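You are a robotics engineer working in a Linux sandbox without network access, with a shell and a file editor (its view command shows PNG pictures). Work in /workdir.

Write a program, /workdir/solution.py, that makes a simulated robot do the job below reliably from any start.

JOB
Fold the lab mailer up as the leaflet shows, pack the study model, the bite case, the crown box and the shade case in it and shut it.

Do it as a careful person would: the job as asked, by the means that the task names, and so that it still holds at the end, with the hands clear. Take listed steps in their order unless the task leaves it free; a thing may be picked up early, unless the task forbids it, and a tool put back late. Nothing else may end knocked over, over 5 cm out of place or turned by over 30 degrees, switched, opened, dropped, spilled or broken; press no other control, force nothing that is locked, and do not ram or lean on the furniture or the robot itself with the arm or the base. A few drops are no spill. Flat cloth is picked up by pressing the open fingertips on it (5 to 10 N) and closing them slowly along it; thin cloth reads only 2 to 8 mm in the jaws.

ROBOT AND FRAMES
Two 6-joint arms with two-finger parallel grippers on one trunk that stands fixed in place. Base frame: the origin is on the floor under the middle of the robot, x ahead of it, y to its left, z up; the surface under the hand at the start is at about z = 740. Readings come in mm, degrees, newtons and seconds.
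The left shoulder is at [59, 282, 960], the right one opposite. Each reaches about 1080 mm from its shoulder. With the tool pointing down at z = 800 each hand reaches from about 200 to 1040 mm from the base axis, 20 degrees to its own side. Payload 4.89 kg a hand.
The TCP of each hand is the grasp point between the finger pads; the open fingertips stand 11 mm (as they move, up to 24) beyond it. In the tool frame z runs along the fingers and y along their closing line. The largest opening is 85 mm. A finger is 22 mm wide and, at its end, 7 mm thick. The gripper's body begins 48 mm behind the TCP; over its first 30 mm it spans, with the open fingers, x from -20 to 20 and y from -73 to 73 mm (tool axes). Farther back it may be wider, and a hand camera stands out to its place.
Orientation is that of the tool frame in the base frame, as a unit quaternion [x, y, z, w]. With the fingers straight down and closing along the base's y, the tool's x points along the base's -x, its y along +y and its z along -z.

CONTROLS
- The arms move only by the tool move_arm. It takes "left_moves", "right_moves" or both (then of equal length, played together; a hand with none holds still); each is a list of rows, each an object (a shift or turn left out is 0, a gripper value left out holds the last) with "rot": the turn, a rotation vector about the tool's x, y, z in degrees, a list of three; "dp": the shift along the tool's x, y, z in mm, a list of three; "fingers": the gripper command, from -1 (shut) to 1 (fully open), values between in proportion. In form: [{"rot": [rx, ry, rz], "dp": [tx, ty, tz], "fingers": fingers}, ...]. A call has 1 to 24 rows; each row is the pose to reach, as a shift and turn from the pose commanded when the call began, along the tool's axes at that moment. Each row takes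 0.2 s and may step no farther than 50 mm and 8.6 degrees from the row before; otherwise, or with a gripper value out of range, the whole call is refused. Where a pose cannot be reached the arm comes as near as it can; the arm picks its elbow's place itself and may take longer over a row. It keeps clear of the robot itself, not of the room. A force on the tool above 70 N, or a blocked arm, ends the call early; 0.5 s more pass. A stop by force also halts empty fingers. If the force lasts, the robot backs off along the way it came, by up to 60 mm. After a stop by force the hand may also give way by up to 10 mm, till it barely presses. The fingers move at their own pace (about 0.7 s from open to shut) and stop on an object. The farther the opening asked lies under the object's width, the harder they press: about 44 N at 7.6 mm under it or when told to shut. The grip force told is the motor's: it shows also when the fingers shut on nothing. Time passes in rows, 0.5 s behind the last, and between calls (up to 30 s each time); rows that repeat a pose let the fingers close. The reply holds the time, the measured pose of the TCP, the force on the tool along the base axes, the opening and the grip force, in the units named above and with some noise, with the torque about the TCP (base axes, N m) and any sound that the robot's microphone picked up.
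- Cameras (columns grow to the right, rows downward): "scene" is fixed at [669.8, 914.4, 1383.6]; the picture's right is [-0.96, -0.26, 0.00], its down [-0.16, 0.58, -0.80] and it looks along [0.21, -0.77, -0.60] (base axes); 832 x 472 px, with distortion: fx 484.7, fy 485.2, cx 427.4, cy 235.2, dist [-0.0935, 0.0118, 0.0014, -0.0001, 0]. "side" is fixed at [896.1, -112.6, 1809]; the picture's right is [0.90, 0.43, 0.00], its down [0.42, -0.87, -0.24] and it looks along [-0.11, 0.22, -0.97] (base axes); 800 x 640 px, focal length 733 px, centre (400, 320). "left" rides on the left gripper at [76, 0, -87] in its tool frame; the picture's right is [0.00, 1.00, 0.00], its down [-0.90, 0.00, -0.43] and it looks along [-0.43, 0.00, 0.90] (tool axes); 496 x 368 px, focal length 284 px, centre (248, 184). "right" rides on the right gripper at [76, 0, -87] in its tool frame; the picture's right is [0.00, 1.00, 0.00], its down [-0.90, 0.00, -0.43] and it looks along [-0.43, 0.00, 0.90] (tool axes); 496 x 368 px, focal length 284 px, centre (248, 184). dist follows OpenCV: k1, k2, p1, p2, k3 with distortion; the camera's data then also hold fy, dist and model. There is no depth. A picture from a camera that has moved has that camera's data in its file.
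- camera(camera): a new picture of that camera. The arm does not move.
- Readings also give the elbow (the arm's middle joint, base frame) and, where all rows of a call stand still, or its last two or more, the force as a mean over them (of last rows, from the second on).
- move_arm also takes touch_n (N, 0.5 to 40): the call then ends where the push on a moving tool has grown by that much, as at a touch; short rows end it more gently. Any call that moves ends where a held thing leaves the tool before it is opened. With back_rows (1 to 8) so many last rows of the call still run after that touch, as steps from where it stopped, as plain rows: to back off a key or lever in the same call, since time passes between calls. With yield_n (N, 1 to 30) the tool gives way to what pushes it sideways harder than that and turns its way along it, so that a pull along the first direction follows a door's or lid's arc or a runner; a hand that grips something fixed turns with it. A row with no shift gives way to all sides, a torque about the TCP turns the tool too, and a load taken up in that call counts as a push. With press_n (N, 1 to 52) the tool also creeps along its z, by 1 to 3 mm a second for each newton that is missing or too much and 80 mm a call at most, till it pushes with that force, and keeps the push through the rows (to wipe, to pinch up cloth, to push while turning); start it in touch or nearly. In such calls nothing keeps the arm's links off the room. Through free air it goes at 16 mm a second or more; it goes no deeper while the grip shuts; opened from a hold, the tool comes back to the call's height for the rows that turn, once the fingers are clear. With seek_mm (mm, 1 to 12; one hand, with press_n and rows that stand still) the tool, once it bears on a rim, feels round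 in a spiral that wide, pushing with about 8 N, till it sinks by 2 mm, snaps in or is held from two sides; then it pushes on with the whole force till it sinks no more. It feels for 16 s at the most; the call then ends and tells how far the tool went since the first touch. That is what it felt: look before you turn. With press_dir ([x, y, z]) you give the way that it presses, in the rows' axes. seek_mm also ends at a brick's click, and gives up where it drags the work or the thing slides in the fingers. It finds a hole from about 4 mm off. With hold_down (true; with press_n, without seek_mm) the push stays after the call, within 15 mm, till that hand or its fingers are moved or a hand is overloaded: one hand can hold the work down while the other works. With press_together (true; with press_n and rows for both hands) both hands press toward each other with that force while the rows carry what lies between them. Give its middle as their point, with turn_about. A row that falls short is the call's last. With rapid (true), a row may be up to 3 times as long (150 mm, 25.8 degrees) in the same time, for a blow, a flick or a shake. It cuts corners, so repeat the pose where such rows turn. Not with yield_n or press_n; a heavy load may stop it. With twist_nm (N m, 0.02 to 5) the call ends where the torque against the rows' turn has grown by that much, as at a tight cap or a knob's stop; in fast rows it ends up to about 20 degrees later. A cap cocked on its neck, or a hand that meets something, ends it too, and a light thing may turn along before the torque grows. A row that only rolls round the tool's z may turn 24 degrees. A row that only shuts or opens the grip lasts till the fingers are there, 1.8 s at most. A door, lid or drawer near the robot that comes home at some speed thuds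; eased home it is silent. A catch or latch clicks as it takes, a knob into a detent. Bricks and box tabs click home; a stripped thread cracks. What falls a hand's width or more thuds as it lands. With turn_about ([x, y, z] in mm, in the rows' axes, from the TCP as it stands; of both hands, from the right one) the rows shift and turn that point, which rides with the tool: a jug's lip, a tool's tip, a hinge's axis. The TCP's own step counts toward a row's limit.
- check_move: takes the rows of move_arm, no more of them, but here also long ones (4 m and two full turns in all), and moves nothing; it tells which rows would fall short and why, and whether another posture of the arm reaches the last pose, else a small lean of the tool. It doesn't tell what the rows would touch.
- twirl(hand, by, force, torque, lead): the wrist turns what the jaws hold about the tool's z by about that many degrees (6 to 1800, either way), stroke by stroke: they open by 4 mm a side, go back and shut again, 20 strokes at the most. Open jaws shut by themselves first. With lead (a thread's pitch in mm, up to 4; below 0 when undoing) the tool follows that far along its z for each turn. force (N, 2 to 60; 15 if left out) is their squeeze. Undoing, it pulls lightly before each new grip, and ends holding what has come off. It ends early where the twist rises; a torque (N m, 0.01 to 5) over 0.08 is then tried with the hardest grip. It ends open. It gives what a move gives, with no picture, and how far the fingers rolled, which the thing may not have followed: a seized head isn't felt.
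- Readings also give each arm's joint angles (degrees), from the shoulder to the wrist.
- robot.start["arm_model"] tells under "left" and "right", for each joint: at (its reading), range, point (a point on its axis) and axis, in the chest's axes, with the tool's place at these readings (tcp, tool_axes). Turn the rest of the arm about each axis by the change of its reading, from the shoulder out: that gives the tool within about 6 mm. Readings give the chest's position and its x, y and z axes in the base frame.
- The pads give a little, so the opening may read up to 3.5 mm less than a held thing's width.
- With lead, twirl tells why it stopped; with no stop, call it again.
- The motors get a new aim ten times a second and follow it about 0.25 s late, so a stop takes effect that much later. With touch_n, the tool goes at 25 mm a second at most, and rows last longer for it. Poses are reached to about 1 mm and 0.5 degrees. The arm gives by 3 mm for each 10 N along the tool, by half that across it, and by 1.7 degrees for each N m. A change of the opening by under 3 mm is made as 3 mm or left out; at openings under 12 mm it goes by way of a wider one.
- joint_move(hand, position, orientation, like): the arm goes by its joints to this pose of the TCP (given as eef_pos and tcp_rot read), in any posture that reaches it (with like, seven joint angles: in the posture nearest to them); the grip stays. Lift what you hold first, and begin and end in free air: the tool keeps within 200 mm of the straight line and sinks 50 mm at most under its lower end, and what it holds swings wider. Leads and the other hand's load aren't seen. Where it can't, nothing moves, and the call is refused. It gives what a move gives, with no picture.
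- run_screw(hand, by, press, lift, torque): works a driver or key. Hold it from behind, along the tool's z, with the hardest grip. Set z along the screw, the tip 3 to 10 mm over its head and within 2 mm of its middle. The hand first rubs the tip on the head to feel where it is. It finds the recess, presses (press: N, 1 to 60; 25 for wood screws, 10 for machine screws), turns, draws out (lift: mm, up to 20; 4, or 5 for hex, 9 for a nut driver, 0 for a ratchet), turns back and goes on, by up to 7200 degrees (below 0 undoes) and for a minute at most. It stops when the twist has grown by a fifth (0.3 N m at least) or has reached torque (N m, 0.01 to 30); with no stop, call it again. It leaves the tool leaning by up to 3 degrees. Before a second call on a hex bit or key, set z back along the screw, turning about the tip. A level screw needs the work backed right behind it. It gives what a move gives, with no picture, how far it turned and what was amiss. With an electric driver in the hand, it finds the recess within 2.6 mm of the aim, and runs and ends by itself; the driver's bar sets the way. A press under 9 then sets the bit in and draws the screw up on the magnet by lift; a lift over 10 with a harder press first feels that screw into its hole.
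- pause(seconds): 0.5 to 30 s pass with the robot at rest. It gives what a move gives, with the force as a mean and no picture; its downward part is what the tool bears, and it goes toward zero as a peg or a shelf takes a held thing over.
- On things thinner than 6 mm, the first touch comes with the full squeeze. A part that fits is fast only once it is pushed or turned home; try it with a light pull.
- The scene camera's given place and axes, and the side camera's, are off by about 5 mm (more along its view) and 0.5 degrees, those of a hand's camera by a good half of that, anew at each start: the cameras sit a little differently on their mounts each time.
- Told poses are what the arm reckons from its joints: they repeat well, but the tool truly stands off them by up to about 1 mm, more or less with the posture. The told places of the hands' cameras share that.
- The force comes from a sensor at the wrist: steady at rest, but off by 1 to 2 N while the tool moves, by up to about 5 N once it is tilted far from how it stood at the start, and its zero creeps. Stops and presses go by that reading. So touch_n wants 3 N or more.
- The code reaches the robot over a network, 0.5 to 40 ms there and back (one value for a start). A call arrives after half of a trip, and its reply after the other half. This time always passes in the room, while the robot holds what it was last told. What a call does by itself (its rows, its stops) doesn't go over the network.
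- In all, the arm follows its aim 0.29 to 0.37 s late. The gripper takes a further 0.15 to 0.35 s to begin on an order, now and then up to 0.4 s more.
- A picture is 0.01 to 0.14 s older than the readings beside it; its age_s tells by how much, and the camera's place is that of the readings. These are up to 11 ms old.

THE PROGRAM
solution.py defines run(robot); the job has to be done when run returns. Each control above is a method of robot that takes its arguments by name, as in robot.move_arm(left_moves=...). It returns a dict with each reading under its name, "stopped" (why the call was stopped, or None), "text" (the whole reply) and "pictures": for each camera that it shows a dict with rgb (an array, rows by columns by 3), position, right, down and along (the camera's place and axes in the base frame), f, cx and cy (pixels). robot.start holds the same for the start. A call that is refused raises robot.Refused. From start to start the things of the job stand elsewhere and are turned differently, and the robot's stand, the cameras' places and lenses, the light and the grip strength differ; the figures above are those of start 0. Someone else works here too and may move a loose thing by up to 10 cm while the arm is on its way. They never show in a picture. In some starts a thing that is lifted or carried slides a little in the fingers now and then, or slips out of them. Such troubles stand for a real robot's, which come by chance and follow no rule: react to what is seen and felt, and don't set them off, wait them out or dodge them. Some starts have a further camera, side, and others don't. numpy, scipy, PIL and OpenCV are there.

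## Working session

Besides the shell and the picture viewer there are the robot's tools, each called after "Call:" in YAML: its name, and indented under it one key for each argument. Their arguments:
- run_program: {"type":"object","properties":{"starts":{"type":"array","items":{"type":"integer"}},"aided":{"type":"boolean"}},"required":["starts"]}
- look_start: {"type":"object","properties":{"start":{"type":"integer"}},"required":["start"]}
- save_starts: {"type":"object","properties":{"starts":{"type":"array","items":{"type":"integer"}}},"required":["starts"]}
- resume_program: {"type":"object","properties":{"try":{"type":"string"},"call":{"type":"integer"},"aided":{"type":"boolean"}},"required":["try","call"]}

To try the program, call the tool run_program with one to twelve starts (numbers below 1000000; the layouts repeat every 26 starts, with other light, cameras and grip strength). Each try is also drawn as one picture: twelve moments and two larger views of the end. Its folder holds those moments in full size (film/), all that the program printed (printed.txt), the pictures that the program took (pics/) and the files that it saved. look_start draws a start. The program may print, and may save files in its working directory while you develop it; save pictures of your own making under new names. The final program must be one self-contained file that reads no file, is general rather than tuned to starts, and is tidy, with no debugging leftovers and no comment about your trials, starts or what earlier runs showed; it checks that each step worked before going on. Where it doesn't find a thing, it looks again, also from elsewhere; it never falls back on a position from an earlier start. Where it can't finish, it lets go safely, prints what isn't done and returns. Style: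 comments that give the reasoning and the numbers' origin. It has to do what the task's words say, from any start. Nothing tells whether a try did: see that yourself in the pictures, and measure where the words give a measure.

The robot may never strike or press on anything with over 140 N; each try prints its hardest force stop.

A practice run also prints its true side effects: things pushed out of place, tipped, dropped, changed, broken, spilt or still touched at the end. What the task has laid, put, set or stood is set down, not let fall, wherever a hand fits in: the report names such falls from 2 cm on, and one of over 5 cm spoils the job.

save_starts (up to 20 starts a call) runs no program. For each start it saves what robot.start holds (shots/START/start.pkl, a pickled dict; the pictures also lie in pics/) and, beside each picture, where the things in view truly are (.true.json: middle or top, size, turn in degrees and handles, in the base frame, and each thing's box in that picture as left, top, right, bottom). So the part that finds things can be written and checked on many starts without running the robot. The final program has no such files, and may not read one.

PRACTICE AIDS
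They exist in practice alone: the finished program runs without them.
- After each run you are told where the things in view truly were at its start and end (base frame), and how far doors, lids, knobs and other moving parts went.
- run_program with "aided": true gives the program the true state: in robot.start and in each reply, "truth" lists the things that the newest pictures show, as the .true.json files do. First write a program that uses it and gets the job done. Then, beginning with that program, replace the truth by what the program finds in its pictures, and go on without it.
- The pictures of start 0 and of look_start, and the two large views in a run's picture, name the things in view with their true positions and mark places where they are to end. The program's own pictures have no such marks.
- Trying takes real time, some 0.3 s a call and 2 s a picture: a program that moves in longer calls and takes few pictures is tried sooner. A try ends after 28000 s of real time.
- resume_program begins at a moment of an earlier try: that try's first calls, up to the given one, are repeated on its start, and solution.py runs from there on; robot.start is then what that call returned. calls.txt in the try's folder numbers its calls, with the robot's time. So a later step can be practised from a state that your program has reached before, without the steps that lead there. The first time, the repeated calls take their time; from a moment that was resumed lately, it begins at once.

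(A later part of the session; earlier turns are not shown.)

Call:
run_program:
  starts: [133,134,135,136,137,138,139,140,141,142,143,144]

```text
start 133: the program ran to its end; ended at 701 s after 367 calls; force stops 0; side effects: none; picture: runs/048_start133/film.png
truly, at the start (base frame, mm): lab mailer middle [766.0, 206.0, 741.0], turned -100.0 degrees; study model middle [845.0, -141.0, 759.0], turned 115.0 degrees; lab mailer inside top [770.0, 206.0, 743.0], turned -100.0 degrees; bite case middle [810.0, -62.0, 758.0], turned 115.0 degrees; crown box middle [774.0, -175.0, 756.0], turned 115.0 degrees; shade case middle [741.0, -94.0, 755.0], turned 115.0 degrees; lab mailer front wall middle [681.0, 221.0, 741.0], turned to 0.0 degrees (shut 90.0, open 0.0); lab mailer left front ear middle [702.0, 339.0, 741.0], turned to -0.0 degrees (shut 90.0, open 0.0); lab mailer left outer wall middle [788.0, 333.0, 741.0], turned to -0.0 degrees (shut 90.0, open 0.0); lab mailer left wall top middle [794.0, 367.0, 741.0], turned to 0.0 degrees (shut 90.0, open 0.0); lab mailer right front ear middle [661.0, 103.0, 741.0], turned to -0.0 degrees (shut 90.0, open 0.0); lab mailer back wall middle [852.0, 191.0, 741.0], turned to -0.0 degrees (shut 90.0, open 0.0); lab mailer left inner wall middle [800.0, 400.0, 741.0], turned to 0.0 degrees (shut 90.0, open 0.0); lab mailer right outer wall middle [744.0, 79.0, 741.0], turned to -0.0 degrees (shut 90.0, open 0.0); lab mailer left back ear middle [871.0, 310.0, 741.0], turned to 0.0 degrees (shut 90.0, open 0.0); lab mailer right wall top middle [738.0, 46.0, 741.0], turned to 0.0 degrees (shut 90.0, open 0.0)
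truly, at the end (base frame, mm): lab mailer middle [666.0, 173.0, 741.0], turned -89.0 degrees; study model middle [687.0, 209.0, 756.0], turned 92.0 degrees; lab mailer inside top [670.0, 173.0, 743.0], turned -89.0 degrees; bite case middle [690.0, 135.0, 755.0], turned 91.0 degrees; crown box middle [644.0, 134.0, 753.0], turned 91.0 degrees; shade case middle [639.0, 205.0, 752.0], turned 91.0 degrees; lab mailer left wall top middle [665.0, 268.0, 803.0], turned to 87.5 degrees (shut 90.0, open 0.0); lab mailer right wall top middle [666.0, 78.0, 803.0], turned to 89.7 degrees (shut 90.0, open 0.0); lab mailer left front ear middle [633.0, 268.0, 771.0], turned to 89.5 degrees (shut 90.0, open 0.0); lab mailer right front ear middle [635.0, 78.0, 771.0], turned to 89.5 degrees (shut 90.0, open 0.0); lab mailer left outer wall middle [665.0, 272.0, 772.0], turned to 89.6 degrees (shut 90.0, open 0.0); lab mailer right outer wall middle [667.0, 75.0, 772.0], turned to 89.5 degrees (shut 90.0, open 0.0); lab mailer left inner wall middle [665.0, 265.0, 773.0], turned to 91.8 degrees (shut 90.0, open 0.0); lab mailer left lid wing middle [665.0, 257.0, 778.0], turned to 98.9 degrees (shut 90.0, open 0.0); lab mailer right inner wall middle [666.0, 82.0, 773.0], turned to 89.7 degrees (shut 90.0, open 0.0); lab mailer right lid wing middle [667.0, 91.0, 778.0], turned to 103.3 degrees (shut 90.0, open 0.0)
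truly, parts that move: lab mailer front wall turns from 90 (shut) to 0 (open) degrees: 0 at the start, -1.1 to 140.4 on the way, 89.2 at the end; lab mailer left front ear turns from 90 (shut) to 0 (open) degrees: -0 at the start, -11.5 to 161.2 on the way, 89.5 at the end; lab mailer left outer wall turns from 90 (shut) to 0 (open) degrees: -0 at the start, -0 to 91 on the way, 89.6 at the end; lab mailer left wall top turns from 90 (shut) to 0 (open) degrees: 0 at the start, 0 to 94 on the way, 87.5 at the end; lab mailer right front ear turns from 90 (shut) to 0 (open) degrees: -0 at the start, -11.5 to 159.5 on the way, 89.5 at the end; lab mailer back wall turns from 90 (shut) to 0 (open) degrees: -0 at the start, -0.2 to 141.7 on the way, 91.2 at the end; lab mailer left inner wall turns from 90 (shut) to 0 (open) degrees: 0 at the start, 0 to 110.5 on the way, 91.8 at the end; lab mailer right outer wall turns from 90 (shut) to 0 (open) degrees: -0 at the start, -0 to 90.4 on the way, 89.5 at the end
The mailer is folded, packed and shut.

start 134: the program ran to its end; ended at 771 s after 405 calls; force stops 0; side effects: none; picture: runs/048_start134/film.png
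truly, at the start (base frame, mm): lab mailer middle [828.0, 140.0, 741.0], turned 32.0 degrees; study model middle [724.0, -274.0, 759.0], turned 67.0 degrees; lab mailer inside top [826.0, 144.0, 743.0], turned 32.0 degrees; bite case middle [758.0, -195.0, 758.0], turned 67.0 degrees; crown box middle [650.0, -246.0, 756.0], turned 67.0 degrees; shade case middle [688.0, -166.0, 755.0], turned 67.0 degrees; lab mailer left lid wing middle [643.0, 229.0, 741.0], turned to 0.0 degrees (shut 90.0, open 0.0); lab mailer left back ear middle [681.0, 150.0, 741.0], turned to 0.0 degrees (shut 90.0, open 0.0); lab mailer lid middle [737.0, 287.0, 741.0], turned to -0.0 degrees (shut 90.0, open 0.0); lab mailer back wall middle [782.0, 214.0, 741.0], turned to -0.0 degrees (shut 90.0, open 0.0); lab mailer left outer wall middle [719.0, 72.0, 741.0], turned to -0.0 degrees (shut 90.0, open 0.0); lab mailer tuck flap middle [693.0, 356.0, 741.0], turned to -0.0 degrees (shut 90.0, open 0.0); lab mailer left wall top middle [690.0, 54.0, 741.0], turned to 0.0 degrees (shut 90.0, open 0.0); lab mailer left inner wall middle [662.0, 37.0, 741.0], turned to 0.0 degrees (shut 90.0, open 0.0); lab mailer right lid wing middle [829.0, 345.0, 741.0], turned to 0.0 degrees (shut 90.0, open 0.0); lab mailer right back ear middle [884.0, 277.0, 741.0], turned to 0.0 degrees (shut 90.0, open 0.0)
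truly, at the end (base frame, mm): lab mailer middle [666.0, 176.0, 741.0], turned -89.0 degrees; study model middle [688.0, 210.0, 756.0], turned 90.0 degrees; lab mailer inside top [670.0, 176.0, 743.0], turned -89.0 degrees; bite case middle [693.0, 137.0, 755.0], turned 91.0 degrees; crown box middle [645.0, 136.0, 753.0], turned 91.0 degrees; shade case middle [641.0, 206.0, 752.0], turned 91.0 degrees; lab mailer left wall top middle [665.0, 271.0, 803.0], turned to 87.2 degrees (shut 90.0, open 0.0); lab mailer right wall top middle [667.0, 81.0, 803.0], turned to 83.7 degrees (shut 90.0, open 0.0); lab mailer left front ear middle [634.0, 271.0, 771.0], turned to 89.5 degrees (shut 90.0, open 0.0); lab mailer right front ear middle [635.0, 81.0, 771.0], turned to 89.5 degrees (shut 90.0, open 0.0); lab mailer left outer wall middle [665.0, 275.0, 772.0], turned to 89.6 degrees (shut 90.0, open 0.0); lab mailer right outer wall middle [667.0, 78.0, 772.0], turned to 89.6 degrees (shut 90.0, open 0.0); lab mailer left lid wing middle [666.0, 259.0, 779.0], turned to 100.3 degrees (shut 90.0, open 0.0); lab mailer left inner wall middle [665.0, 267.0, 773.0], turned to 92.1 degrees (shut 90.0, open 0.0); lab mailer right inner wall middle [667.0, 85.0, 773.0], turned to 95.6 degrees (shut 90.0, open 0.0); lab mailer right lid wing middle [667.0, 94.0, 779.0], turned to 103.3 degrees (shut 90.0, open 0.0)
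truly, parts that move: lab mailer left lid wing turns from 90 (shut) to 0 (open) degrees: 0 at the start, 0 to 172 on the way, 100.3 at the end; lab mailer left back ear turns from 90 (shut) to 0 (open) degrees: 0 at the start, -14.6 to 161.9 on the way, 89.5 at the end; lab mailer lid turns from 90 (shut) to 0 (open) degrees: -0 at the start, -6.7 to 90.4 on the way, 90.4 at the end; lab mailer back wall turns from 90 (shut) to 0 (open) degrees: -0 at the start, -0.2 to 141.9 on the way, 91.2 at the end; lab mailer left outer wall turns from 90 (shut) to 0 (open) degrees: -0 at the start, -0.2 to 91.1 on the way, 89.6 at the end; lab mailer tuck flap turns from 90 (shut) to 0 (open) degrees: -0 at the start, -0.2 to 115.5 on the way, 89.2 at the end; lab mailer left wall top turns from 90 (shut) to 0 (open) degrees: 0 at the start, -0.3 to 90.5 on the way, 87.2 at the end; lab mailer left inner wall turns from 90 (shut) to 0 (open) degrees: 0 at the start, -0.2 to 109.8 on the way, 92.1 at the end
The mailer is folded, packed and shut.

start 135: the program ran to its end; ended at 775 s after 393 calls; force stops 0; side effects: none; picture: runs/048_start135/film.png
truly, at the start (base frame, mm): lab mailer middle [797.0, 173.0, 741.0], turned 40.0 degrees; study model middle [697.0, -172.0, 759.0], turned -29.0 degrees; lab mailer inside top [795.0, 176.0, 743.0], turned 40.0 degrees; bite case middle [771.0, -215.0, 758.0], turned -29.0 degrees; crown box middle [734.0, -102.0, 756.0], turned -29.0 degrees; shade case middle [809.0, -148.0, 755.0], turned -29.0 degrees; lab mailer left back ear middle [650.0, 161.0, 741.0], turned to 0.0 degrees (shut 90.0, open 0.0); lab mailer left lid wing middle [602.0, 234.0, 741.0], turned to 0.0 degrees (shut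 90.0, open 0.0); lab mailer left outer wall middle [699.0, 90.0, 741.0], turned to -0.0 degrees (shut 90.0, open 0.0); lab mailer left wall top middle [673.0, 68.0, 741.0], turned to 0.0 degrees (shut 90.0, open 0.0); lab mailer left inner wall middle [648.0, 46.0, 741.0], turned to 0.0 degrees (shut 90.0, open 0.0); lab mailer back wall middle [741.0, 240.0, 741.0], turned to -0.0 degrees (shut 90.0, open 0.0); lab mailer lid middle [686.0, 305.0, 741.0], turned to -0.0 degrees (shut 90.0, open 0.0); lab mailer tuck flap middle [633.0, 367.0, 741.0], turned to -0.0 degrees (shut 90.0, open 0.0); lab mailer left front ear middle [761.0, 31.0, 741.0], turned to -0.0 degrees (shut 90.0, open 0.0); lab mailer front wall middle [853.0, 107.0, 741.0], turned to 0.0 degrees (shut 90.0, open 0.0)
truly, at the end (base frame, mm): lab mailer middle [717.0, 173.0, 741.0], turned -90.0 degrees; study model middle [740.0, 210.0, 756.0], turned -92.0 degrees; lab mailer inside top [721.0, 173.0, 743.0], turned -90.0 degrees; bite case middle [744.0, 136.0, 755.0], turned -89.0 degrees; crown box middle [698.0, 135.0, 753.0], turned -90.0 degrees; shade case middle [692.0, 204.0, 752.0], turned -90.0 degrees; lab mailer left wall top middle [717.0, 268.0, 803.0], turned to 83.0 degrees (shut 90.0, open 0.0); lab mailer right wall top middle [718.0, 78.0, 803.0], turned to 86.5 degrees (shut 90.0, open 0.0); lab mailer right front ear middle [686.0, 78.0, 771.0], turned to 89.5 degrees (shut 90.0, open 0.0); lab mailer left front ear middle [685.0, 268.0, 771.0], turned to 89.5 degrees (shut 90.0, open 0.0); lab mailer right outer wall middle [718.0, 74.0, 772.0], turned to 89.6 degrees (shut 90.0, open 0.0); lab mailer left outer wall middle [716.0, 271.0, 772.0], turned to 89.6 degrees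 (shut 90.0, open 0.0); lab mailer left inner wall middle [717.0, 264.0, 773.0], turned to 96.3 degrees (shut 90.0, open 0.0); lab mailer right inner wall middle [718.0, 82.0, 773.0], turned to 92.8 degrees (shut 90.0, open 0.0); lab mailer left lid wing middle [717.0, 256.0, 779.0], turned to 100.4 degrees (shut 90.0, open 0.0); lab mailer right lid wing middle [718.0, 91.0, 779.0], turned to 103.3 degrees (shut 90.0, open 0.0)
truly, parts that move: lab mailer left back ear turns from 90 (shut) to 0 (open) degrees: 0 at the start, -13.8 to 163.1 on the way, 89.5 at the end; lab mailer left lid wing turns from 90 (shut) to 0 (open) degrees: 0 at the start, 0 to 172 on the way, 100.4 at the end; lab mailer left outer wall turns from 90 (shut) to 0 (open) degrees: -0 at the start, -0.6 to 91.1 on the way, 89.6 at the end; lab mailer left wall top turns from 90 (shut) to 0 (open) degrees: 0 at the start, 0 to 96.7 on the way, 83 at the end; lab mailer left inner wall turns from 90 (shut) to 0 (open) degrees: 0 at the start, 0 to 109.6 on the way, 96.3 at the end; lab mailer back wall turns from 90 (shut) to 0 (open) degrees: -0 at the start, -0.4 to 141.5 on the way, 91.1 at the end; lab mailer lid turns from 90 (shut) to 0 (open) degrees: -0 at the start, -6.4 to 90.6 on the way, 90.6 at the end; lab mailer tuck flap turns from 90 (shut) to 0 (open) degrees: -0 at the start, -0 to 115.5 on the way, 89 at the end
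Looking again: the study model may have been moved.
The mailer is folded, packed and shut.

start 136: the program ran to its end; ended at 756 s after 381 calls; force stops 0; side effects: none; picture: runs/048_start136/film.png
truly, at the start (base frame, mm): lab mailer middle [867.0, 160.0, 741.0], turned 38.0 degrees; study model middle [780.0, -164.0, 759.0], turned -167.0 degrees; lab mailer inside top [864.0, 163.0, 743.0], turned 38.0 degrees; bite case middle [696.0, -182.0, 758.0], turned -167.0 degrees; crown box middle [800.0, -240.0, 756.0], turned -167.0 degrees; shade case middle [714.0, -256.0, 755.0], turned -167.0 degrees; lab mailer left lid wing middle [674.0, 228.0, 741.0], turned to 0.0 degrees (shut 90.0, open 0.0); lab mailer left back ear middle [720.0, 153.0, 741.0], turned to 0.0 degrees (shut 90.0, open 0.0); lab mailer left inner wall middle [713.0, 38.0, 741.0], turned to 0.0 degrees (shut 90.0, open 0.0); lab mailer left wall top middle [739.0, 59.0, 741.0], turned to 0.0 degrees (shut 90.0, open 0.0); yellow job tray middle [747.0, -205.0, 745.0], turned -167.0 degrees; lab mailer left outer wall middle [765.0, 80.0, 741.0], turned to -0.0 degrees (shut 90.0, open 0.0); lab mailer tuck flap middle [710.0, 360.0, 741.0], turned to -0.0 degrees (shut 90.0, open 0.0); lab mailer lid middle [760.0, 295.0, 741.0], turned to -0.0 degrees (shut 90.0, open 0.0); lab mailer back wall middle [813.0, 228.0, 741.0], turned to -0.0 degrees (shut 90.0, open 0.0)
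truly, at the end (base frame, mm): lab mailer middle [716.0, 174.0, 741.0], turned -90.0 degrees; study model middle [735.0, 209.0, 756.0], turned 93.0 degrees; lab mailer inside top [720.0, 174.0, 743.0], turned -90.0 degrees; bite case middle [742.0, 137.0, 755.0], turned 91.0 degrees; crown box middle [697.0, 136.0, 753.0], turned -180.0 degrees; shade case middle [690.0, 205.0, 752.0], turned 91.0 degrees; lab mailer right wall top middle [717.0, 79.0, 803.0], turned to 83.1 degrees (shut 90.0, open 0.0); lab mailer left wall top middle [715.0, 269.0, 803.0], turned to 83.3 degrees (shut 90.0, open 0.0); lab mailer right front ear middle [685.0, 78.0, 771.0], turned to 89.5 degrees (shut 90.0, open 0.0); lab mailer left front ear middle [684.0, 269.0, 771.0], turned to 89.5 degrees (shut 90.0, open 0.0); lab mailer right outer wall middle [717.0, 75.0, 772.0], turned to 89.6 degrees (shut 90.0, open 0.0); lab mailer left outer wall middle [715.0, 272.0, 772.0], turned to 89.6 degrees (shut 90.0, open 0.0); lab mailer right inner wall middle [716.0, 82.0, 773.0], turned to 96.2 degrees (shut 90.0, open 0.0); lab mailer left inner wall middle [715.0, 265.0, 773.0], turned to 96.0 degrees (shut 90.0, open 0.0); lab mailer right lid wing middle [717.0, 92.0, 778.0], turned to 103.3 degrees (shut 90.0, open 0.0); lab mailer left lid wing middle [716.0, 257.0, 778.0], turned to 99.1 degrees (shut 90.0, open 0.0)
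truly, parts that move: lab mailer left lid wing turns from 90 (shut) to 0 (open) degrees: 0 at the start, 0 to 172 on the way, 99.1 at the end; lab mailer left back ear turns from 90 (shut) to 0 (open) degrees: 0 at the start, -12.9 to 161 on the way, 89.5 at the end; lab mailer left inner wall turns from 90 (shut) to 0 (open) degrees: 0 at the start, 0 to 109.9 on the way, 96 at the end; lab mailer left wall top turns from 90 (shut) to 0 (open) degrees: 0 at the start, 0 to 94.8 on the way, 83.3 at the end; lab mailer left outer wall turns from 90 (shut) to 0 (open) degrees: -0 at the start, -0.5 to 91 on the way, 89.6 at the end; lab mailer tuck flap turns from 90 (shut) to 0 (open) degrees: -0 at the start, -0 to 115.5 on the way, 88.3 at the end; lab mailer lid turns from 90 (shut) to 0 (open) degrees: -0 at the start, -5 to 91.3 on the way, 91.3 at the end; lab mailer back wall turns from 90 (shut) to 0 (open) degrees: -0 at the start, -0.3 to 141.1 on the way, 91.1 at the end
The mailer is folded, packed and shut.

start 137: the program ran to its end; ended at 777 s after 396 calls; force stops 0; side effects: none; picture: runs/048_start137/film.png
truly, at the start (base frame, mm): lab mailer middle [847.0, 263.0, 741.0], turned 55.0 degrees; study model middle [858.0, -142.0, 759.0], turned 138.0 degrees; lab mailer inside top [844.0, 265.0, 743.0], turned 55.0 degrees; bite case middle [795.0, -84.0, 758.0], turned 138.0 degrees; crown box middle [806.0, -202.0, 756.0], turned 138.0 degrees; shade case middle [744.0, -140.0, 755.0], turned 138.0 degrees; lab mailer left lid wing middle [642.0, 272.0, 741.0], turned to 0.0 degrees (shut 90.0, open 0.0); lab mailer lid middle [706.0, 362.0, 741.0], turned to -0.0 degrees (shut 90.0, open 0.0); lab mailer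 tuck flap middle [639.0, 408.0, 741.0], turned to -0.0 degrees (shut 90.0, open 0.0); lab mailer back wall middle [775.0, 313.0, 741.0], turned to -0.0 degrees (shut 90.0, open 0.0); lab mailer left back ear middle [708.0, 214.0, 741.0], turned to 0.0 degrees (shut 90.0, open 0.0); lab mailer right lid wing middle [768.0, 452.0, 741.0], turned to 0.0 degrees (shut 90.0, open 0.0); lab mailer left outer wall middle [773.0, 157.0, 741.0], turned to -0.0 degrees (shut 90.0, open 0.0); lab mailer right back ear middle [845.0, 410.0, 741.0], turned to 0.0 degrees (shut 90.0, open 0.0); lab mailer left wall top middle [753.0, 129.0, 741.0], turned to 0.0 degrees (shut 90.0, open 0.0); lab mailer left inner wall middle [734.0, 102.0, 741.0], turned to 0.0 degrees (shut 90.0, open 0.0)
truly, at the end (base frame, mm): lab mailer middle [667.0, 172.0, 741.0], turned -90.0 degrees; study model middle [688.0, 208.0, 756.0], turned 92.0 degrees; lab mailer inside top [671.0, 172.0, 743.0], turned -90.0 degrees; bite case middle [694.0, 134.0, 755.0], turned 91.0 degrees; crown box middle [649.0, 134.0, 753.0], turned 90.0 degrees; shade case middle [641.0, 203.0, 752.0], turned 91.0 degrees; lab mailer right wall top middle [668.0, 77.0, 803.0], turned to 82.8 degrees (shut 90.0, open 0.0); lab mailer left wall top middle [667.0, 267.0, 803.0], turned to 83.3 degrees (shut 90.0, open 0.0); lab mailer right front ear middle [636.0, 77.0, 771.0], turned to 89.5 degrees (shut 90.0, open 0.0); lab mailer left front ear middle [635.0, 267.0, 771.0], turned to 89.5 degrees (shut 90.0, open 0.0); lab mailer right outer wall middle [668.0, 74.0, 772.0], turned to 89.6 degrees (shut 90.0, open 0.0); lab mailer left outer wall middle [667.0, 271.0, 772.0], turned to 89.6 degrees (shut 90.0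, open 0.0); lab mailer right inner wall middle [668.0, 81.0, 773.0], turned to 96.5 degrees (shut 90.0, open 0.0); lab mailer left inner wall middle [667.0, 263.0, 773.0], turned to 96.0 degrees (shut 90.0, open 0.0); lab mailer right lid wing middle [668.0, 90.0, 779.0], turned to 103.3 degrees (shut 90.0, open 0.0); lab mailer left lid wing middle [667.0, 255.0, 778.0], turned to 99.4 degrees (shut 90.0, open 0.0)
truly, parts that move: lab mailer left lid wing turns from 90 (shut) to 0 (open) degrees: 0 at the start, 0 to 172 on the way, 99.4 at the end; lab mailer lid turns from 90 (shut) to 0 (open) degrees: -0 at the start, -6.8 to 90.8 on the way, 90.8 at the end; lab mailer tuck flap turns from 90 (shut) to 0 (open) degrees: -0 at the start, -0 to 115.5 on the way, 88.8 at the end; lab mailer back wall turns from 90 (shut) to 0 (open) degrees: -0 at the start, -0.3 to 142 on the way, 91.2 at the end; lab mailer left back ear turns from 90 (shut) to 0 (open) degrees: 0 at the start, -14.8 to 162.4 on the way, 89.5 at the end; lab mailer right lid wing turns from 90 (shut) to 0 (open) degrees: 0 at the start, 0 to 172 on the way, 103.3 at the end; lab mailer left outer wall turns from 90 (shut) to 0 (open) degrees: -0 at the start, -0.1 to 91 on the way, 89.6 at the end; lab mailer right back ear turns from 90 (shut) to 0 (open) degrees: 0 at the start, -0.7 to 162.4 on the way, 89.5 at the end
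Looking again: the shade case may have been moved.
The mailer is folded, packed and shut.

start 138: the program ran to its end; ended at 739 s after 378 calls; force stops 0; side effects: none; picture: runs/048_start138/film.png
truly, at the start (base frame, mm): lab mailer middle [767.0, 160.0, 741.0], turned -53.0 degrees; study model middle [664.0, -220.0, 759.0], turned -28.0 degrees; lab mailer inside top [770.0, 163.0, 743.0], turned -53.0 degrees; bite case middle [739.0, -262.0, 758.0], turned -28.0 degrees; crown box middle [700.0, -149.0, 756.0], turned -28.0 degrees; shade case middle [775.0, -195.0, 755.0], turned -28.0 degrees; lab mailer left front ear middle [627.0, 205.0, 741.0], turned to -0.0 degrees (shut 90.0, open 0.0); lab mailer left outer wall middle [690.0, 264.0, 741.0], turned to -0.0 degrees (shut 90.0, open 0.0); lab mailer left wall top middle [669.0, 291.0, 741.0], turned to 0.0 degrees (shut 90.0, open 0.0); yellow job tray middle [717.0, -211.0, 745.0], turned -28.0 degrees; lab mailer left inner wall middle [649.0, 317.0, 741.0], turned to 0.0 degrees (shut 90.0, open 0.0); lab mailer front wall middle [698.0, 108.0, 741.0], turned to 0.0 degrees (shut 90.0, open 0.0); lab mailer left back ear middle [764.0, 308.0, 741.0], turned to 0.0 degrees (shut 90.0, open 0.0); lab mailer back wall middle [837.0, 213.0, 741.0], turned to -0.0 degrees (shut 90.0, open 0.0); lab mailer right front ear middle [771.0, 13.0, 741.0], turned to -0.0 degrees (shut 90.0, open 0.0); lab mailer left lid wing middle [840.0, 352.0, 741.0], turned to 0.0 degrees (shut 90.0, open 0.0)
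truly, at the end (base frame, mm): lab mailer middle [668.0, 173.0, 741.0], turned -90.0 degrees; study model middle [688.0, 210.0, 756.0], turned -93.0 degrees; lab mailer inside top [672.0, 173.0, 743.0], turned -90.0 degrees; bite case middle [690.0, 137.0, 755.0], turned -90.0 degrees; crown box middle [643.0, 137.0, 753.0], turned -92.0 degrees; shade case middle [639.0, 207.0, 752.0], turned -90.0 degrees; lab mailer right wall top middle [668.0, 78.0, 803.0], turned to 85.5 degrees (shut 90.0, open 0.0); lab mailer left wall top middle [668.0, 269.0, 803.0], turned to 81.6 degrees (shut 90.0, open 0.0); lab mailer right front ear middle [636.0, 78.0, 771.0], turned to 89.5 degrees (shut 90.0, open 0.0); lab mailer left front ear middle [636.0, 269.0, 771.0], turned to 89.5 degrees (shut 90.0, open 0.0); lab mailer right outer wall middle [668.0, 75.0, 772.0], turned to 89.6 degrees (shut 90.0, open 0.0); lab mailer left outer wall middle [668.0, 272.0, 772.0], turned to 89.6 degrees (shut 90.0, open 0.0); lab mailer right inner wall middle [668.0, 82.0, 773.0], turned to 93.8 degrees (shut 90.0, open 0.0); lab mailer right lid wing middle [668.0, 92.0, 779.0], turned to 103.3 degrees (shut 90.0, open 0.0); lab mailer left inner wall middle [668.0, 265.0, 774.0], turned to 97.7 degrees (shut 90.0, open 0.0); lab mailer left lid wing middle [668.0, 257.0, 779.0], turned to 99.3 degrees (shut 90.0, open 0.0)
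truly, parts that move: lab mailer left front ear turns from 90 (shut) to 0 (open) degrees: -0 at the start, -13.2 to 157.7 on the way, 89.5 at the end; lab mailer left outer wall turns from 90 (shut) to 0 (open) degrees: -0 at the start, -0 to 90.9 on the way, 89.6 at the end; lab mailer left wall top turns from 90 (shut) to 0 (open) degrees: 0 at the start, 0 to 93 on the way, 81.6 at the end; lab mailer left inner wall turns from 90 (shut) to 0 (open) degrees: 0 at the start, 0 to 107.1 on the way, 97.7 at the end; lab mailer front wall turns from 90 (shut) to 0 (open) degrees: 0 at the start, -1.3 to 141.2 on the way, 89.1 at the end; lab mailer left back ear turns from 90 (shut) to 0 (open) degrees: 0 at the start, -11.9 to 164.8 on the way, 89.5 at the end; lab mailer back wall turns from 90 (shut) to 0 (open) degrees: -0 at the start, -0.2 to 140.6 on the way, 91.2 at the end; lab mailer right front ear turns from 90 (shut) to 0 (open) degrees: -0 at the start, -13.2 to 157.1 on the way, 89.5 at the end
Looking again: the study model may have been moved.
The mailer is folded, packed and shut.

start 139: the program ran to its end; ended at 730 s after 366 calls; force stops 0; side effects: none; picture: runs/048_start139/film.png
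truly, at the start (base frame, mm): lab mailer middle [733.0, 133.0, 741.0], turned -49.0 degrees; study model middle [790.0, -157.0, 759.0], turned -70.0 degrees; lab mailer inside top [736.0, 136.0, 743.0], turned -49.0 degrees; bite case middle [818.0, -238.0, 758.0], turned -70.0 degrees; crown box middle [863.0, -128.0, 756.0], turned -70.0 degrees; shade case middle [889.0, -213.0, 755.0], turned -70.0 degrees; lab mailer left front ear middle [590.0, 169.0, 741.0], turned to -0.0 degrees (shut 90.0, open 0.0); lab mailer left outer wall middle [649.0, 231.0, 741.0], turned to -0.0 degrees (shut 90.0, open 0.0); lab mailer left wall top middle [627.0, 257.0, 741.0], turned to 0.0 degrees (shut 90.0, open 0.0); lab mailer front wall middle [667.0, 77.0, 741.0], turned to 0.0 degrees (shut 90.0, open 0.0); lab mailer left inner wall middle [605.0, 282.0, 741.0], turned to 0.0 degrees (shut 90.0, open 0.0); lab mailer left back ear middle [720.0, 280.0, 741.0], turned to 0.0 degrees (shut 90.0, open 0.0); lab mailer back wall middle [799.0, 190.0, 741.0], turned to -0.0 degrees (shut 90.0, open 0.0); lab mailer right front ear middle [746.0, -13.0, 741.0], turned to -0.0 degrees (shut 90.0, open 0.0); lab mailer right outer wall middle [817.0, 35.0, 741.0], turned to -0.0 degrees (shut 90.0, open 0.0); lab mailer left lid wing middle [793.0, 329.0, 741.0], turned to 0.0 degrees (shut 90.0, open 0.0)
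truly, at the end (base frame, mm): lab mailer middle [666.0, 177.0, 741.0], turned -90.0 degrees; study model middle [688.0, 212.0, 756.0], turned -92.0 degrees; lab mailer inside top [670.0, 177.0, 743.0], turned -90.0 degrees; bite case middle [690.0, 138.0, 755.0], turned -89.0 degrees; crown box middle [645.0, 138.0, 753.0], turned -90.0 degrees; shade case middle [639.0, 207.0, 752.0], turned -90.0 degrees; lab mailer right wall top middle [666.0, 81.0, 803.0], turned to 83.7 degrees (shut 90.0, open 0.0); lab mailer left wall top middle [665.0, 272.0, 803.0], turned to 81.4 degrees (shut 90.0, open 0.0); lab mailer right front ear middle [634.0, 81.0, 771.0], turned to 89.5 degrees (shut 90.0, open 0.0); lab mailer left front ear middle [633.0, 272.0, 771.0], turned to 89.5 degrees (shut 90.0, open 0.0); lab mailer right outer wall middle [666.0, 78.0, 772.0], turned to 89.6 degrees (shut 90.0, open 0.0); lab mailer left outer wall middle [665.0, 275.0, 772.0], turned to 89.6 degrees (shut 90.0, open 0.0); lab mailer right inner wall middle [666.0, 85.0, 773.0], turned to 95.6 degrees (shut 90.0, open 0.0); lab mailer left inner wall middle [665.0, 268.0, 774.0], turned to 97.8 degrees (shut 90.0, open 0.0); lab mailer left lid wing middle [666.0, 260.0, 779.0], turned to 99.3 degrees (shut 90.0, open 0.0); lab mailer right lid wing middle [666.0, 95.0, 779.0], turned to 103.3 degrees (shut 90.0, open 0.0)
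truly, parts that move: lab mailer left front ear turns from 90 (shut) to 0 (open) degrees: -0 at the start, -9.7 to 160.5 on the way, 89.5 at the end; lab mailer left outer wall turns from 90 (shut) to 0 (open) degrees: -0 at the start, -0 to 91.3 on the way, 89.6 at the end; lab mailer left wall top turns from 90 (shut) to 0 (open) degrees: 0 at the start, 0 to 89.7 on the way, 81.4 at the end; lab mailer front wall turns from 90 (shut) to 0 (open) degrees: 0 at the start, -1.1 to 139.5 on the way, 89.1 at the end; lab mailer left inner wall turns from 90 (shut) to 0 (open) degrees: 0 at the start, 0 to 110.5 on the way, 97.8 at the end; lab mailer left back ear turns from 90 (shut) to 0 (open) degrees: 0 at the start, -13.2 to 162 on the way, 89.5 at the end; lab mailer back wall turns from 90 (shut) to 0 (open) degrees: -0 at the start, -0.2 to 141.2 on the way, 91.2 at the end; lab mailer right front ear turns from 90 (shut) to 0 (open) degrees: -0 at the start, -9.7 to 159.8 on the way, 89.5 at the end
The mailer is folded, packed and shut.

start 140: the program ran to its end; ended at 764 s after 373 calls; force stops 0; side effects: none; picture: runs/048_start140/film.png
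truly, at the start (base frame, mm): lab mailer middle [762.0, 183.0, 741.0], turned -76.0 degrees; study model middle [806.0, -195.0, 759.0], turned 30.0 degrees; lab mailer inside top [766.0, 184.0, 743.0], turned -76.0 degrees; bite case middle [881.0, -152.0, 758.0], turned 30.0 degrees; crown box middle [765.0, -127.0, 756.0], turned 30.0 degrees; shade case middle [843.0, -87.0, 755.0], turned 30.0 degrees; lab mailer front wall middle [678.0, 162.0, 741.0], turned to 0.0 degrees (shut 90.0, open 0.0); lab mailer left front ear middle [650.0, 279.0, 741.0], turned to -0.0 degrees (shut 90.0, open 0.0); yellow job tray middle [826.0, -145.0, 745.0], turned 30.0 degrees; lab mailer left outer wall middle [731.0, 308.0, 741.0], turned to -0.0 degrees (shut 90.0, open 0.0); lab mailer right front ear middle [708.0, 46.0, 741.0], turned to -0.0 degrees (shut 90.0, open 0.0); lab mailer left wall top middle [722.0, 341.0, 741.0], turned to 0.0 degrees (shut 90.0, open 0.0); lab mailer left inner wall middle [714.0, 373.0, 741.0], turned to 0.0 degrees (shut 90.0, open 0.0); lab mailer right outer wall middle [793.0, 58.0, 741.0], turned to -0.0 degrees (shut 90.0, open 0.0); lab mailer back wall middle [847.0, 204.0, 741.0], turned to -0.0 degrees (shut 90.0, open 0.0); lab mailer left back ear middle [816.0, 320.0, 741.0], turned to 0.0 degrees (shut 90.0, open 0.0)
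truly, at the end (base frame, mm): lab mailer middle [674.0, 174.0, 742.0], turned -92.0 degrees; study model middle [691.0, 209.0, 756.0], turned 89.0 degrees; lab mailer inside top [678.0, 174.0, 743.0], turned -92.0 degrees; bite case middle [699.0, 136.0, 755.0], turned 89.0 degrees; crown box middle [649.0, 137.0, 753.0], turned -1.0 degrees; shade case middle [645.0, 207.0, 752.0], turned 89.0 degrees; lab mailer right lid wing middle [668.0, 92.0, 816.0], turned to 103.3 degrees (shut 90.0, open 0.0); lab mailer left lid wing middle [673.0, 257.0, 816.0], turned to 100.2 degrees (shut 90.0, open 0.0); lab mailer right wall top middle [671.0, 79.0, 802.0], turned to 94.9 degrees (shut 90.0, open 0.0); lab mailer left wall top middle [676.0, 269.0, 802.0], turned to 91.4 degrees (shut 90.0, open 0.0); lab mailer right front ear middle [640.0, 80.0, 770.0], turned to 89.5 degrees (shut 90.0, open 0.0); lab mailer tuck flap middle [612.0, 176.0, 861.0], turned to 43.5 degrees (shut 90.0, open 0.0); lab mailer left front ear middle [645.0, 270.0, 770.0], turned to 89.5 degrees (shut 90.0, open 0.0); lab mailer right outer wall middle [671.0, 76.0, 772.0], turned to 89.6 degrees (shut 90.0, open 0.0); lab mailer left outer wall middle [677.0, 273.0, 772.0], turned to 89.6 degrees (shut 90.0, open 0.0); lab mailer right inner wall middle [671.0, 82.0, 772.0], turned to 85.1 degrees (shut 90.0, open 0.0)
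truly, parts that move: lab mailer front wall turns from 90 (shut) to 0 (open) degrees: 0 at the start, -1.1 to 139.8 on the way, 90.8 at the end; lab mailer left front ear turns from 90 (shut) to 0 (open) degrees: -0 at the start, -10.2 to 159.7 on the way, 89.5 at the end; lab mailer left outer wall turns from 90 (shut) to 0 (open) degrees: -0 at the start, -0 to 91 on the way, 89.6 at the end; lab mailer right front ear turns from 90 (shut) to 0 (open) degrees: -0 at the start, -10.2 to 160.9 on the way, 89.5 at the end; lab mailer left wall top turns from 90 (shut) to 0 (open) degrees: 0 at the start, 0 to 92.9 on the way, 91.4 at the end; lab mailer left inner wall turns from 90 (shut) to 0 (open) degrees: 0 at the start, 0 to 109.7 on the way, 87.9 at the end; lab mailer right outer wall turns from 90 (shut) to 0 (open) degrees: -0 at the start, -0 to 90.5 on the way, 89.6 at the end; lab mailer back wall turns from 90 (shut) to 0 (open) degrees: -0 at the start, -0.2 to 142.1 on the way, 91.2 at the end
Giving up: the mailer is nowhere to be seen as it should be. Not done: shut the lid.

start 141: the program ran to its end; ended at 794 s after 393 calls; force stops 0; side effects: none; picture: runs/048_start141/film.png
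truly, at the start (base frame, mm): lab mailer middle [849.0, 233.0, 741.0], turned 31.0 degrees; study model middle [735.0, -138.0, 759.0], turned -29.0 degrees; lab mailer inside top [846.0, 237.0, 743.0], turned 31.0 degrees; bite case middle [810.0, -181.0, 758.0], turned -29.0 degrees; crown box middle [772.0, -68.0, 756.0], turned -29.0 degrees; shade case middle [847.0, -115.0, 755.0], turned -29.0 degrees; lab mailer left lid wing middle [666.0, 326.0, 741.0], turned to 0.0 degrees (shut 90.0, open 0.0); lab mailer left back ear middle [702.0, 245.0, 741.0], turned to 0.0 degrees (shut 90.0, open 0.0); lab mailer left inner wall middle [680.0, 133.0, 741.0], turned to 0.0 degrees (shut 90.0, open 0.0); lab mailer left wall top middle [709.0, 150.0, 741.0], turned to 0.0 degrees (shut 90.0, open 0.0); lab mailer left outer wall middle [738.0, 167.0, 741.0], turned to -0.0 degrees (shut 90.0, open 0.0); yellow job tray middle [788.0, -130.0, 745.0], turned -29.0 degrees; lab mailer lid middle [760.0, 381.0, 741.0], turned to -0.0 degrees (shut 90.0, open 0.0); lab mailer back wall middle [804.0, 308.0, 741.0], turned to -0.0 degrees (shut 90.0, open 0.0); lab mailer tuck flap middle [719.0, 452.0, 741.0], turned to -0.0 degrees (shut 90.0, open 0.0); lab mailer left front ear middle [789.0, 98.0, 741.0], turned to -0.0 degrees (shut 90.0, open 0.0)
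truly, at the end (base frame, mm): lab mailer middle [664.0, 174.0, 741.0], turned -91.0 degrees; study model middle [686.0, 209.0, 756.0], turned -92.0 degrees; lab mailer inside top [668.0, 174.0, 743.0], turned -91.0 degrees; bite case middle [688.0, 135.0, 755.0], turned -90.0 degrees; crown box middle [642.0, 137.0, 753.0], turned -89.0 degrees; shade case middle [639.0, 206.0, 752.0], turned -91.0 degrees; lab mailer left wall top middle [665.0, 269.0, 803.0], turned to 83.3 degrees (shut 90.0, open 0.0); lab mailer right wall top middle [664.0, 79.0, 803.0], turned to 81.9 degrees (shut 90.0, open 0.0); lab mailer left front ear middle [633.0, 270.0, 771.0], turned to 89.5 degrees (shut 90.0, open 0.0); lab mailer right front ear middle [632.0, 79.0, 771.0], turned to 89.5 degrees (shut 90.0, open 0.0); lab mailer left outer wall middle [665.0, 273.0, 772.0], turned to 89.6 degrees (shut 90.0, open 0.0); lab mailer right outer wall middle [664.0, 76.0, 772.0], turned to 89.6 degrees (shut 90.0, open 0.0); lab mailer left lid wing middle [665.0, 257.0, 779.0], turned to 99.9 degrees (shut 90.0, open 0.0); lab mailer left inner wall middle [665.0, 266.0, 773.0], turned to 96.0 degrees (shut 90.0, open 0.0); lab mailer right inner wall middle [664.0, 83.0, 773.0], turned to 97.4 degrees (shut 90.0, open 0.0); lab mailer right lid wing middle [664.0, 92.0, 779.0], turned to 103.3 degrees (shut 90.0, open 0.0)
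truly, parts that move: lab mailer left lid wing turns from 90 (shut) to 0 (open) degrees: 0 at the start, 0 to 172 on the way, 99.9 at the end; lab mailer left back ear turns from 90 (shut) to 0 (open) degrees: 0 at the start, -14.5 to 161.3 on the way, 89.5 at the end; lab mailer left inner wall turns from 90 (shut) to 0 (open) degrees: 0 at the start, 0 to 109.5 on the way, 96 at the end; lab mailer left wall top turns from 90 (shut) to 0 (open) degrees: 0 at the start, 0 to 95 on the way, 83.3 at the end; lab mailer left outer wall turns from 90 (shut) to 0 (open) degrees: -0 at the start, -0.5 to 91.1 on the way, 89.6 at the end; lab mailer lid turns from 90 (shut) to 0 (open) degrees: -0 at the start, -6.3 to 90.1 on the way, 90.1 at the end; lab mailer back wall turns from 90 (shut) to 0 (open) degrees: -0 at the start, -0.3 to 141.8 on the way, 91.2 at the end; lab mailer tuck flap turns from 90 (shut) to 0 (open) degrees: -0 at the start, -0.1 to 115.5 on the way, 89.5 at the end
Looking again: the study model may have been moved.
The mailer is folded, packed and shut.

start 142: the program ran to its end; ended at 768 s after 382 calls; force stops 0; side effects: none; picture: runs/048_start142/film.png
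truly, at the start (base frame, mm): lab mailer middle [811.0, 243.0, 741.0], turned 32.0 degrees; study model middle [801.0, -205.0, 759.0], turned 27.0 degrees; lab mailer inside top [809.0, 246.0, 743.0], turned 32.0 degrees; bite case middle [879.0, -167.0, 758.0], turned 27.0 degrees; crown box middle [764.0, -135.0, 756.0], turned 27.0 degrees; shade case middle [844.0, -99.0, 755.0], turned 27.0 degrees; lab mailer left back ear middle [664.0, 252.0, 741.0], turned to 0.0 degrees (shut 90.0, open 0.0); lab mailer left outer wall middle [702.0, 174.0, 741.0], turned to -0.0 degrees (shut 90.0, open 0.0); lab mailer left wall top middle [673.0, 156.0, 741.0], turned to 0.0 degrees (shut 90.0, open 0.0); lab mailer left lid wing middle [627.0, 331.0, 741.0], turned to 0.0 degrees (shut 90.0, open 0.0); lab mailer left inner wall middle [645.0, 138.0, 741.0], turned to 0.0 degrees (shut 90.0, open 0.0); lab mailer back wall middle [765.0, 317.0, 741.0], turned to -0.0 degrees (shut 90.0, open 0.0); lab mailer lid middle [720.0, 389.0, 741.0], turned to -0.0 degrees (shut 90.0, open 0.0); lab mailer left front ear middle [755.0, 107.0, 741.0], turned to -0.0 degrees (shut 90.0, open 0.0); lab mailer front wall middle [858.0, 169.0, 741.0], turned to 0.0 degrees (shut 90.0, open 0.0); lab mailer tuck flap middle [676.0, 458.0, 741.0], turned to -0.0 degrees (shut 90.0, open 0.0)
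truly, at the end (base frame, mm): lab mailer middle [667.0, 175.0, 741.0], turned -90.0 degrees; study model middle [687.0, 211.0, 756.0], turned 91.0 degrees; lab mailer inside top [671.0, 175.0, 743.0], turned -90.0 degrees; bite case middle [695.0, 139.0, 755.0], turned 91.0 degrees; crown box middle [644.0, 137.0, 753.0], turned 1.0 degrees; shade case middle [640.0, 208.0, 752.0], turned 91.0 degrees; lab mailer right wall top middle [667.0, 80.0, 802.0], turned to 92.0 degrees (shut 90.0, open 0.0); lab mailer left wall top middle [667.0, 270.0, 802.0], turned to 91.7 degrees (shut 90.0, open 0.0); lab mailer right front ear middle [635.0, 80.0, 771.0], turned to 89.5 degrees (shut 90.0, open 0.0); lab mailer left front ear middle [635.0, 270.0, 771.0], turned to 89.5 degrees (shut 90.0, open 0.0); lab mailer right outer wall middle [667.0, 76.0, 772.0], turned to 89.6 degrees (shut 90.0, open 0.0); lab mailer left outer wall middle [667.0, 274.0, 772.0], turned to 89.6 degrees (shut 90.0, open 0.0); lab mailer right inner wall middle [667.0, 84.0, 772.0], turned to 87.3 degrees (shut 90.0, open 0.0); lab mailer right lid wing middle [668.0, 93.0, 779.0], turned to 103.3 degrees (shut 90.0, open 0.0); lab mailer left lid wing middle [667.0, 258.0, 778.0], turned to 99.8 degrees (shut 90.0, open 0.0); lab mailer left inner wall middle [667.0, 266.0, 772.0], turned to 87.6 degrees (shut 90.0, open 0.0)
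truly, parts that move: lab mailer left back ear turns from 90 (shut) to 0 (open) degrees: 0 at the start, -12.5 to 164.3 on the way, 89.5 at the end; lab mailer left outer wall turns from 90 (shut) to 0 (open) degrees: -0 at the start, -0.4 to 91.2 on the way, 89.6 at the end; lab mailer left wall top turns from 90 (shut) to 0 (open) degrees: 0 at the start, 0 to 93 on the way, 91.7 at the end; lab mailer left lid wing turns from 90 (shut) to 0 (open) degrees: 0 at the start, 0 to 172 on the way, 99.8 at the end; lab mailer left inner wall turns from 90 (shut) to 0 (open) degrees: 0 at the start, 0 to 109.6 on the way, 87.6 at the end; lab mailer back wall turns from 90 (shut) to 0 (open) degrees: -0 at the start, -0.4 to 140.9 on the way, 91.2 at the end; lab mailer lid turns from 90 (shut) to 0 (open) degrees: -0 at the start, -5.2 to 90.8 on the way, 90.8 at the end; lab mailer left front ear turns from 90 (shut) to 0 (open) degrees: -0 at the start, -10.2 to 159.1 on the way, 89.5 at the end
The mailer is folded, packed and shut.

start 143: the program ran to its end; ended at 754 s after 388 calls; force stops 0; side effects: none; picture: runs/048_start143/film.png
truly, at the start (base frame, mm): lab mailer middle [779.0, 148.0, 741.0], turned -132.0 degrees; study model middle [909.0, -206.0, 759.0], turned 130.0 degrees; lab mailer inside top [782.0, 146.0, 743.0], turned -132.0 degrees; bite case middle [854.0, -140.0, 758.0], turned 130.0 degrees; crown box middle [850.0, -259.0, 756.0], turned 130.0 degrees; shade case middle [796.0, -189.0, 755.0], turned 130.0 degrees; lab mailer right front ear middle [635.0, 116.0, 741.0], turned to -0.0 degrees (shut 90.0, open 0.0); lab mailer front wall middle [714.0, 206.0, 741.0], turned to 0.0 degrees (shut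 90.0, open 0.0); lab mailer right inner wall middle [648.0, 2.0, 741.0], turned to 0.0 degrees (shut 90.0, open 0.0); lab mailer right outer wall middle [693.0, 52.0, 741.0], turned to -0.0 degrees (shut 90.0, open 0.0); lab mailer right wall top middle [670.0, 27.0, 741.0], turned to -0.0 degrees (shut 90.0, open 0.0); lab mailer left front ear middle [795.0, 295.0, 741.0], turned to -0.0 degrees (shut 90.0, open 0.0); lab mailer right back ear middle [763.0, 2.0, 741.0], turned to 0.0 degrees (shut 90.0, open 0.0); lab mailer back wall middle [844.0, 90.0, 741.0], turned to -0.0 degrees (shut 90.0, open 0.0); lab mailer left outer wall middle [865.0, 244.0, 741.0], turned to -0.0 degrees (shut 90.0, open 0.0); yellow job tray middle [856.0, -196.0, 745.0], turned 130.0 degrees
truly, at the end (base frame, mm): lab mailer middle [716.0, 174.0, 741.0], turned -90.0 degrees; study model middle [736.0, 211.0, 756.0], turned 92.0 degrees; lab mailer inside top [720.0, 174.0, 743.0], turned -90.0 degrees; bite case middle [743.0, 137.0, 755.0], turned 91.0 degrees; crown box middle [694.0, 137.0, 753.0], turned 90.0 degrees; shade case middle [687.0, 206.0, 752.0], turned 92.0 degrees; lab mailer right wall top middle [716.0, 79.0, 802.0], turned to 91.1 degrees (shut 90.0, open 0.0); lab mailer left wall top middle [715.0, 269.0, 802.0], turned to 90.5 degrees (shut 90.0, open 0.0); lab mailer right front ear middle [684.0, 79.0, 771.0], turned to 89.5 degrees (shut 90.0, open 0.0); lab mailer left front ear middle [684.0, 269.0, 771.0], turned to 89.5 degrees (shut 90.0, open 0.0); lab mailer right outer wall middle [716.0, 75.0, 772.0], turned to 89.6 degrees (shut 90.0, open 0.0); lab mailer left outer wall middle [715.0, 272.0, 772.0], turned to 89.5 degrees (shut 90.0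, open 0.0); lab mailer right lid wing middle [716.0, 92.0, 779.0], turned to 103.3 degrees (shut 90.0, open 0.0); lab mailer right inner wall middle [716.0, 83.0, 772.0], turned to 88.3 degrees (shut 90.0, open 0.0); lab mailer left lid wing middle [716.0, 258.0, 779.0], turned to 98.7 degrees (shut 90.0, open 0.0); lab mailer left inner wall middle [715.0, 265.0, 772.0], turned to 88.9 degrees (shut 90.0, open 0.0)
truly, parts that move: lab mailer right front ear turns from 90 (shut) to 0 (open) degrees: -0 at the start, -11.1 to 160 on the way, 89.5 at the end; lab mailer front wall turns from 90 (shut) to 0 (open) degrees: 0 at the start, -1.1 to 140.2 on the way, 89.2 at the end; lab mailer right inner wall turns from 90 (shut) to 0 (open) degrees: 0 at the start, 0 to 107.9 on the way, 88.3 at the end; lab mailer right outer wall turns from 90 (shut) to 0 (open) degrees: -0 at the start, -0 to 90.5 on the way, 89.6 at the end; lab mailer right wall top turns from 90 (shut) to 0 (open) degrees: -0 at the start, -0 to 99.1 on the way, 91.1 at the end; lab mailer left front ear turns from 90 (shut) to 0 (open) degrees: -0 at the start, -11.1 to 159.9 on the way, 89.5 at the end; lab mailer right back ear turns from 90 (shut) to 0 (open) degrees: 0 at the start, -0.9 to 163 on the way, 89.5 at the end; lab mailer back wall turns from 90 (shut) to 0 (open) degrees: -0 at the start, -0.3 to 141.5 on the way, 91.2 at the end
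Looking again: the arm stopped in row 2 (right hand): the held thing left the tool; the commanded pose is now the measured one.
The mailer is folded, packed and shut.

start 144: the program ran to its end; ended at 823 s after 427 calls; force stops 0; side effects: none; picture: runs/048_start144/film.png
truly, at the start (base frame, mm): lab mailer middle [780.0, 317.0, 741.0], turned -119.0 degrees; study model middle [846.0, -51.0, 759.0], turned -176.0 degrees; lab mailer inside top [783.0, 315.0, 743.0], turned -119.0 degrees; bite case middle [760.0, -55.0, 758.0], turned -176.0 degrees; crown box middle [853.0, -129.0, 756.0], turned -176.0 degrees; shade case middle [765.0, -131.0, 755.0], turned -176.0 degrees; lab mailer front wall middle [704.0, 358.0, 741.0], turned to 0.0 degrees (shut 90.0, open 0.0); lab mailer left front ear middle [762.0, 463.0, 741.0], turned to -0.0 degrees (shut 90.0, open 0.0); lab mailer right front ear middle [647.0, 253.0, 741.0], turned to -0.0 degrees (shut 90.0, open 0.0); lab mailer left outer wall middle [842.0, 430.0, 741.0], turned to -0.0 degrees (shut 90.0, open 0.0); lab mailer right outer wall middle [717.0, 204.0, 741.0], turned to -0.0 degrees (shut 90.0, open 0.0); lab mailer left wall top middle [858.0, 459.0, 741.0], turned to 0.0 degrees (shut 90.0, open 0.0); lab mailer back wall middle [856.0, 275.0, 741.0], turned to -0.0 degrees (shut 90.0, open 0.0); lab mailer right wall top middle [701.0, 174.0, 741.0], turned to 0.0 degrees (shut 90.0, open 0.0); lab mailer left inner wall middle [874.0, 489.0, 741.0], turned to 0.0 degrees (shut 90.0, open 0.0); lab mailer left back ear middle [912.0, 381.0, 741.0], turned to 0.0 degrees (shut 90.0, open 0.0)
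truly, at the end (base frame, mm): lab mailer middle [668.0, 174.0, 741.0], turned -90.0 degrees; study model middle [686.0, 209.0, 756.0], turned 92.0 degrees; lab mailer inside top [672.0, 174.0, 743.0], turned -90.0 degrees; bite case middle [691.0, 137.0, 755.0], turned 91.0 degrees; crown box middle [647.0, 136.0, 753.0], turned -179.0 degrees; shade case middle [640.0, 206.0, 752.0], turned 90.0 degrees; lab mailer left wall top middle [667.0, 269.0, 803.0], turned to 85.3 degrees (shut 90.0, open 0.0); lab mailer right wall top middle [668.0, 79.0, 802.0], turned to 90.7 degrees (shut 90.0, open 0.0); lab mailer left front ear middle [635.0, 269.0, 771.0], turned to 89.5 degrees (shut 90.0, open 0.0); lab mailer right front ear middle [636.0, 79.0, 771.0], turned to 89.5 degrees (shut 90.0, open 0.0); lab mailer left outer wall middle [667.0, 273.0, 772.0], turned to 89.6 degrees (shut 90.0, open 0.0); lab mailer right outer wall middle [668.0, 76.0, 772.0], turned to 89.6 degrees (shut 90.0, open 0.0); lab mailer left inner wall middle [667.0, 265.0, 773.0], turned to 94.0 degrees (shut 90.0, open 0.0); lab mailer left lid wing middle [668.0, 256.0, 778.0], turned to 102.4 degrees (shut 90.0, open 0.0); lab mailer right inner wall middle [668.0, 83.0, 772.0], turned to 88.6 degrees (shut 90.0, open 0.0); lab mailer right lid wing middle [669.0, 92.0, 778.0], turned to 103.3 degrees (shut 90.0, open 0.0)
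truly, parts that move: lab mailer front wall turns from 90 (shut) to 0 (open) degrees: 0 at the start, -1.1 to 138.9 on the way, 89.2 at the end; lab mailer left front ear turns from 90 (shut) to 0 (open) degrees: -0 at the start, -8.4 to 161.9 on the way, 89.5 at the end; lab mailer right front ear turns from 90 (shut) to 0 (open) degrees: -0 at the start, -8.4 to 158.8 on the way, 89.5 at the end; lab mailer left outer wall turns from 90 (shut) to 0 (open) degrees: -0 at the start, -0 to 91.2 on the way, 89.6 at the end; lab mailer right outer wall turns from 90 (shut) to 0 (open) degrees: -0 at the start, -0 to 90.4 on the way, 89.6 at the end; lab mailer left wall top turns from 90 (shut) to 0 (open) degrees: 0 at the start, 0 to 92.1 on the way, 85.3 at the end; lab mailer back wall turns from 90 (shut) to 0 (open) degrees: -0 at the start, -0.2 to 141.4 on the way, 91.2 at the end; lab mailer right wall top turns from 90 (shut) to 0 (open) degrees: 0 at the start, 0 to 99.4 on the way, 90.7 at the end
Looking again: the bite case may have been moved.
Looking again: the shade case may have been moved.
The mailer is folded, packed and shut.
```

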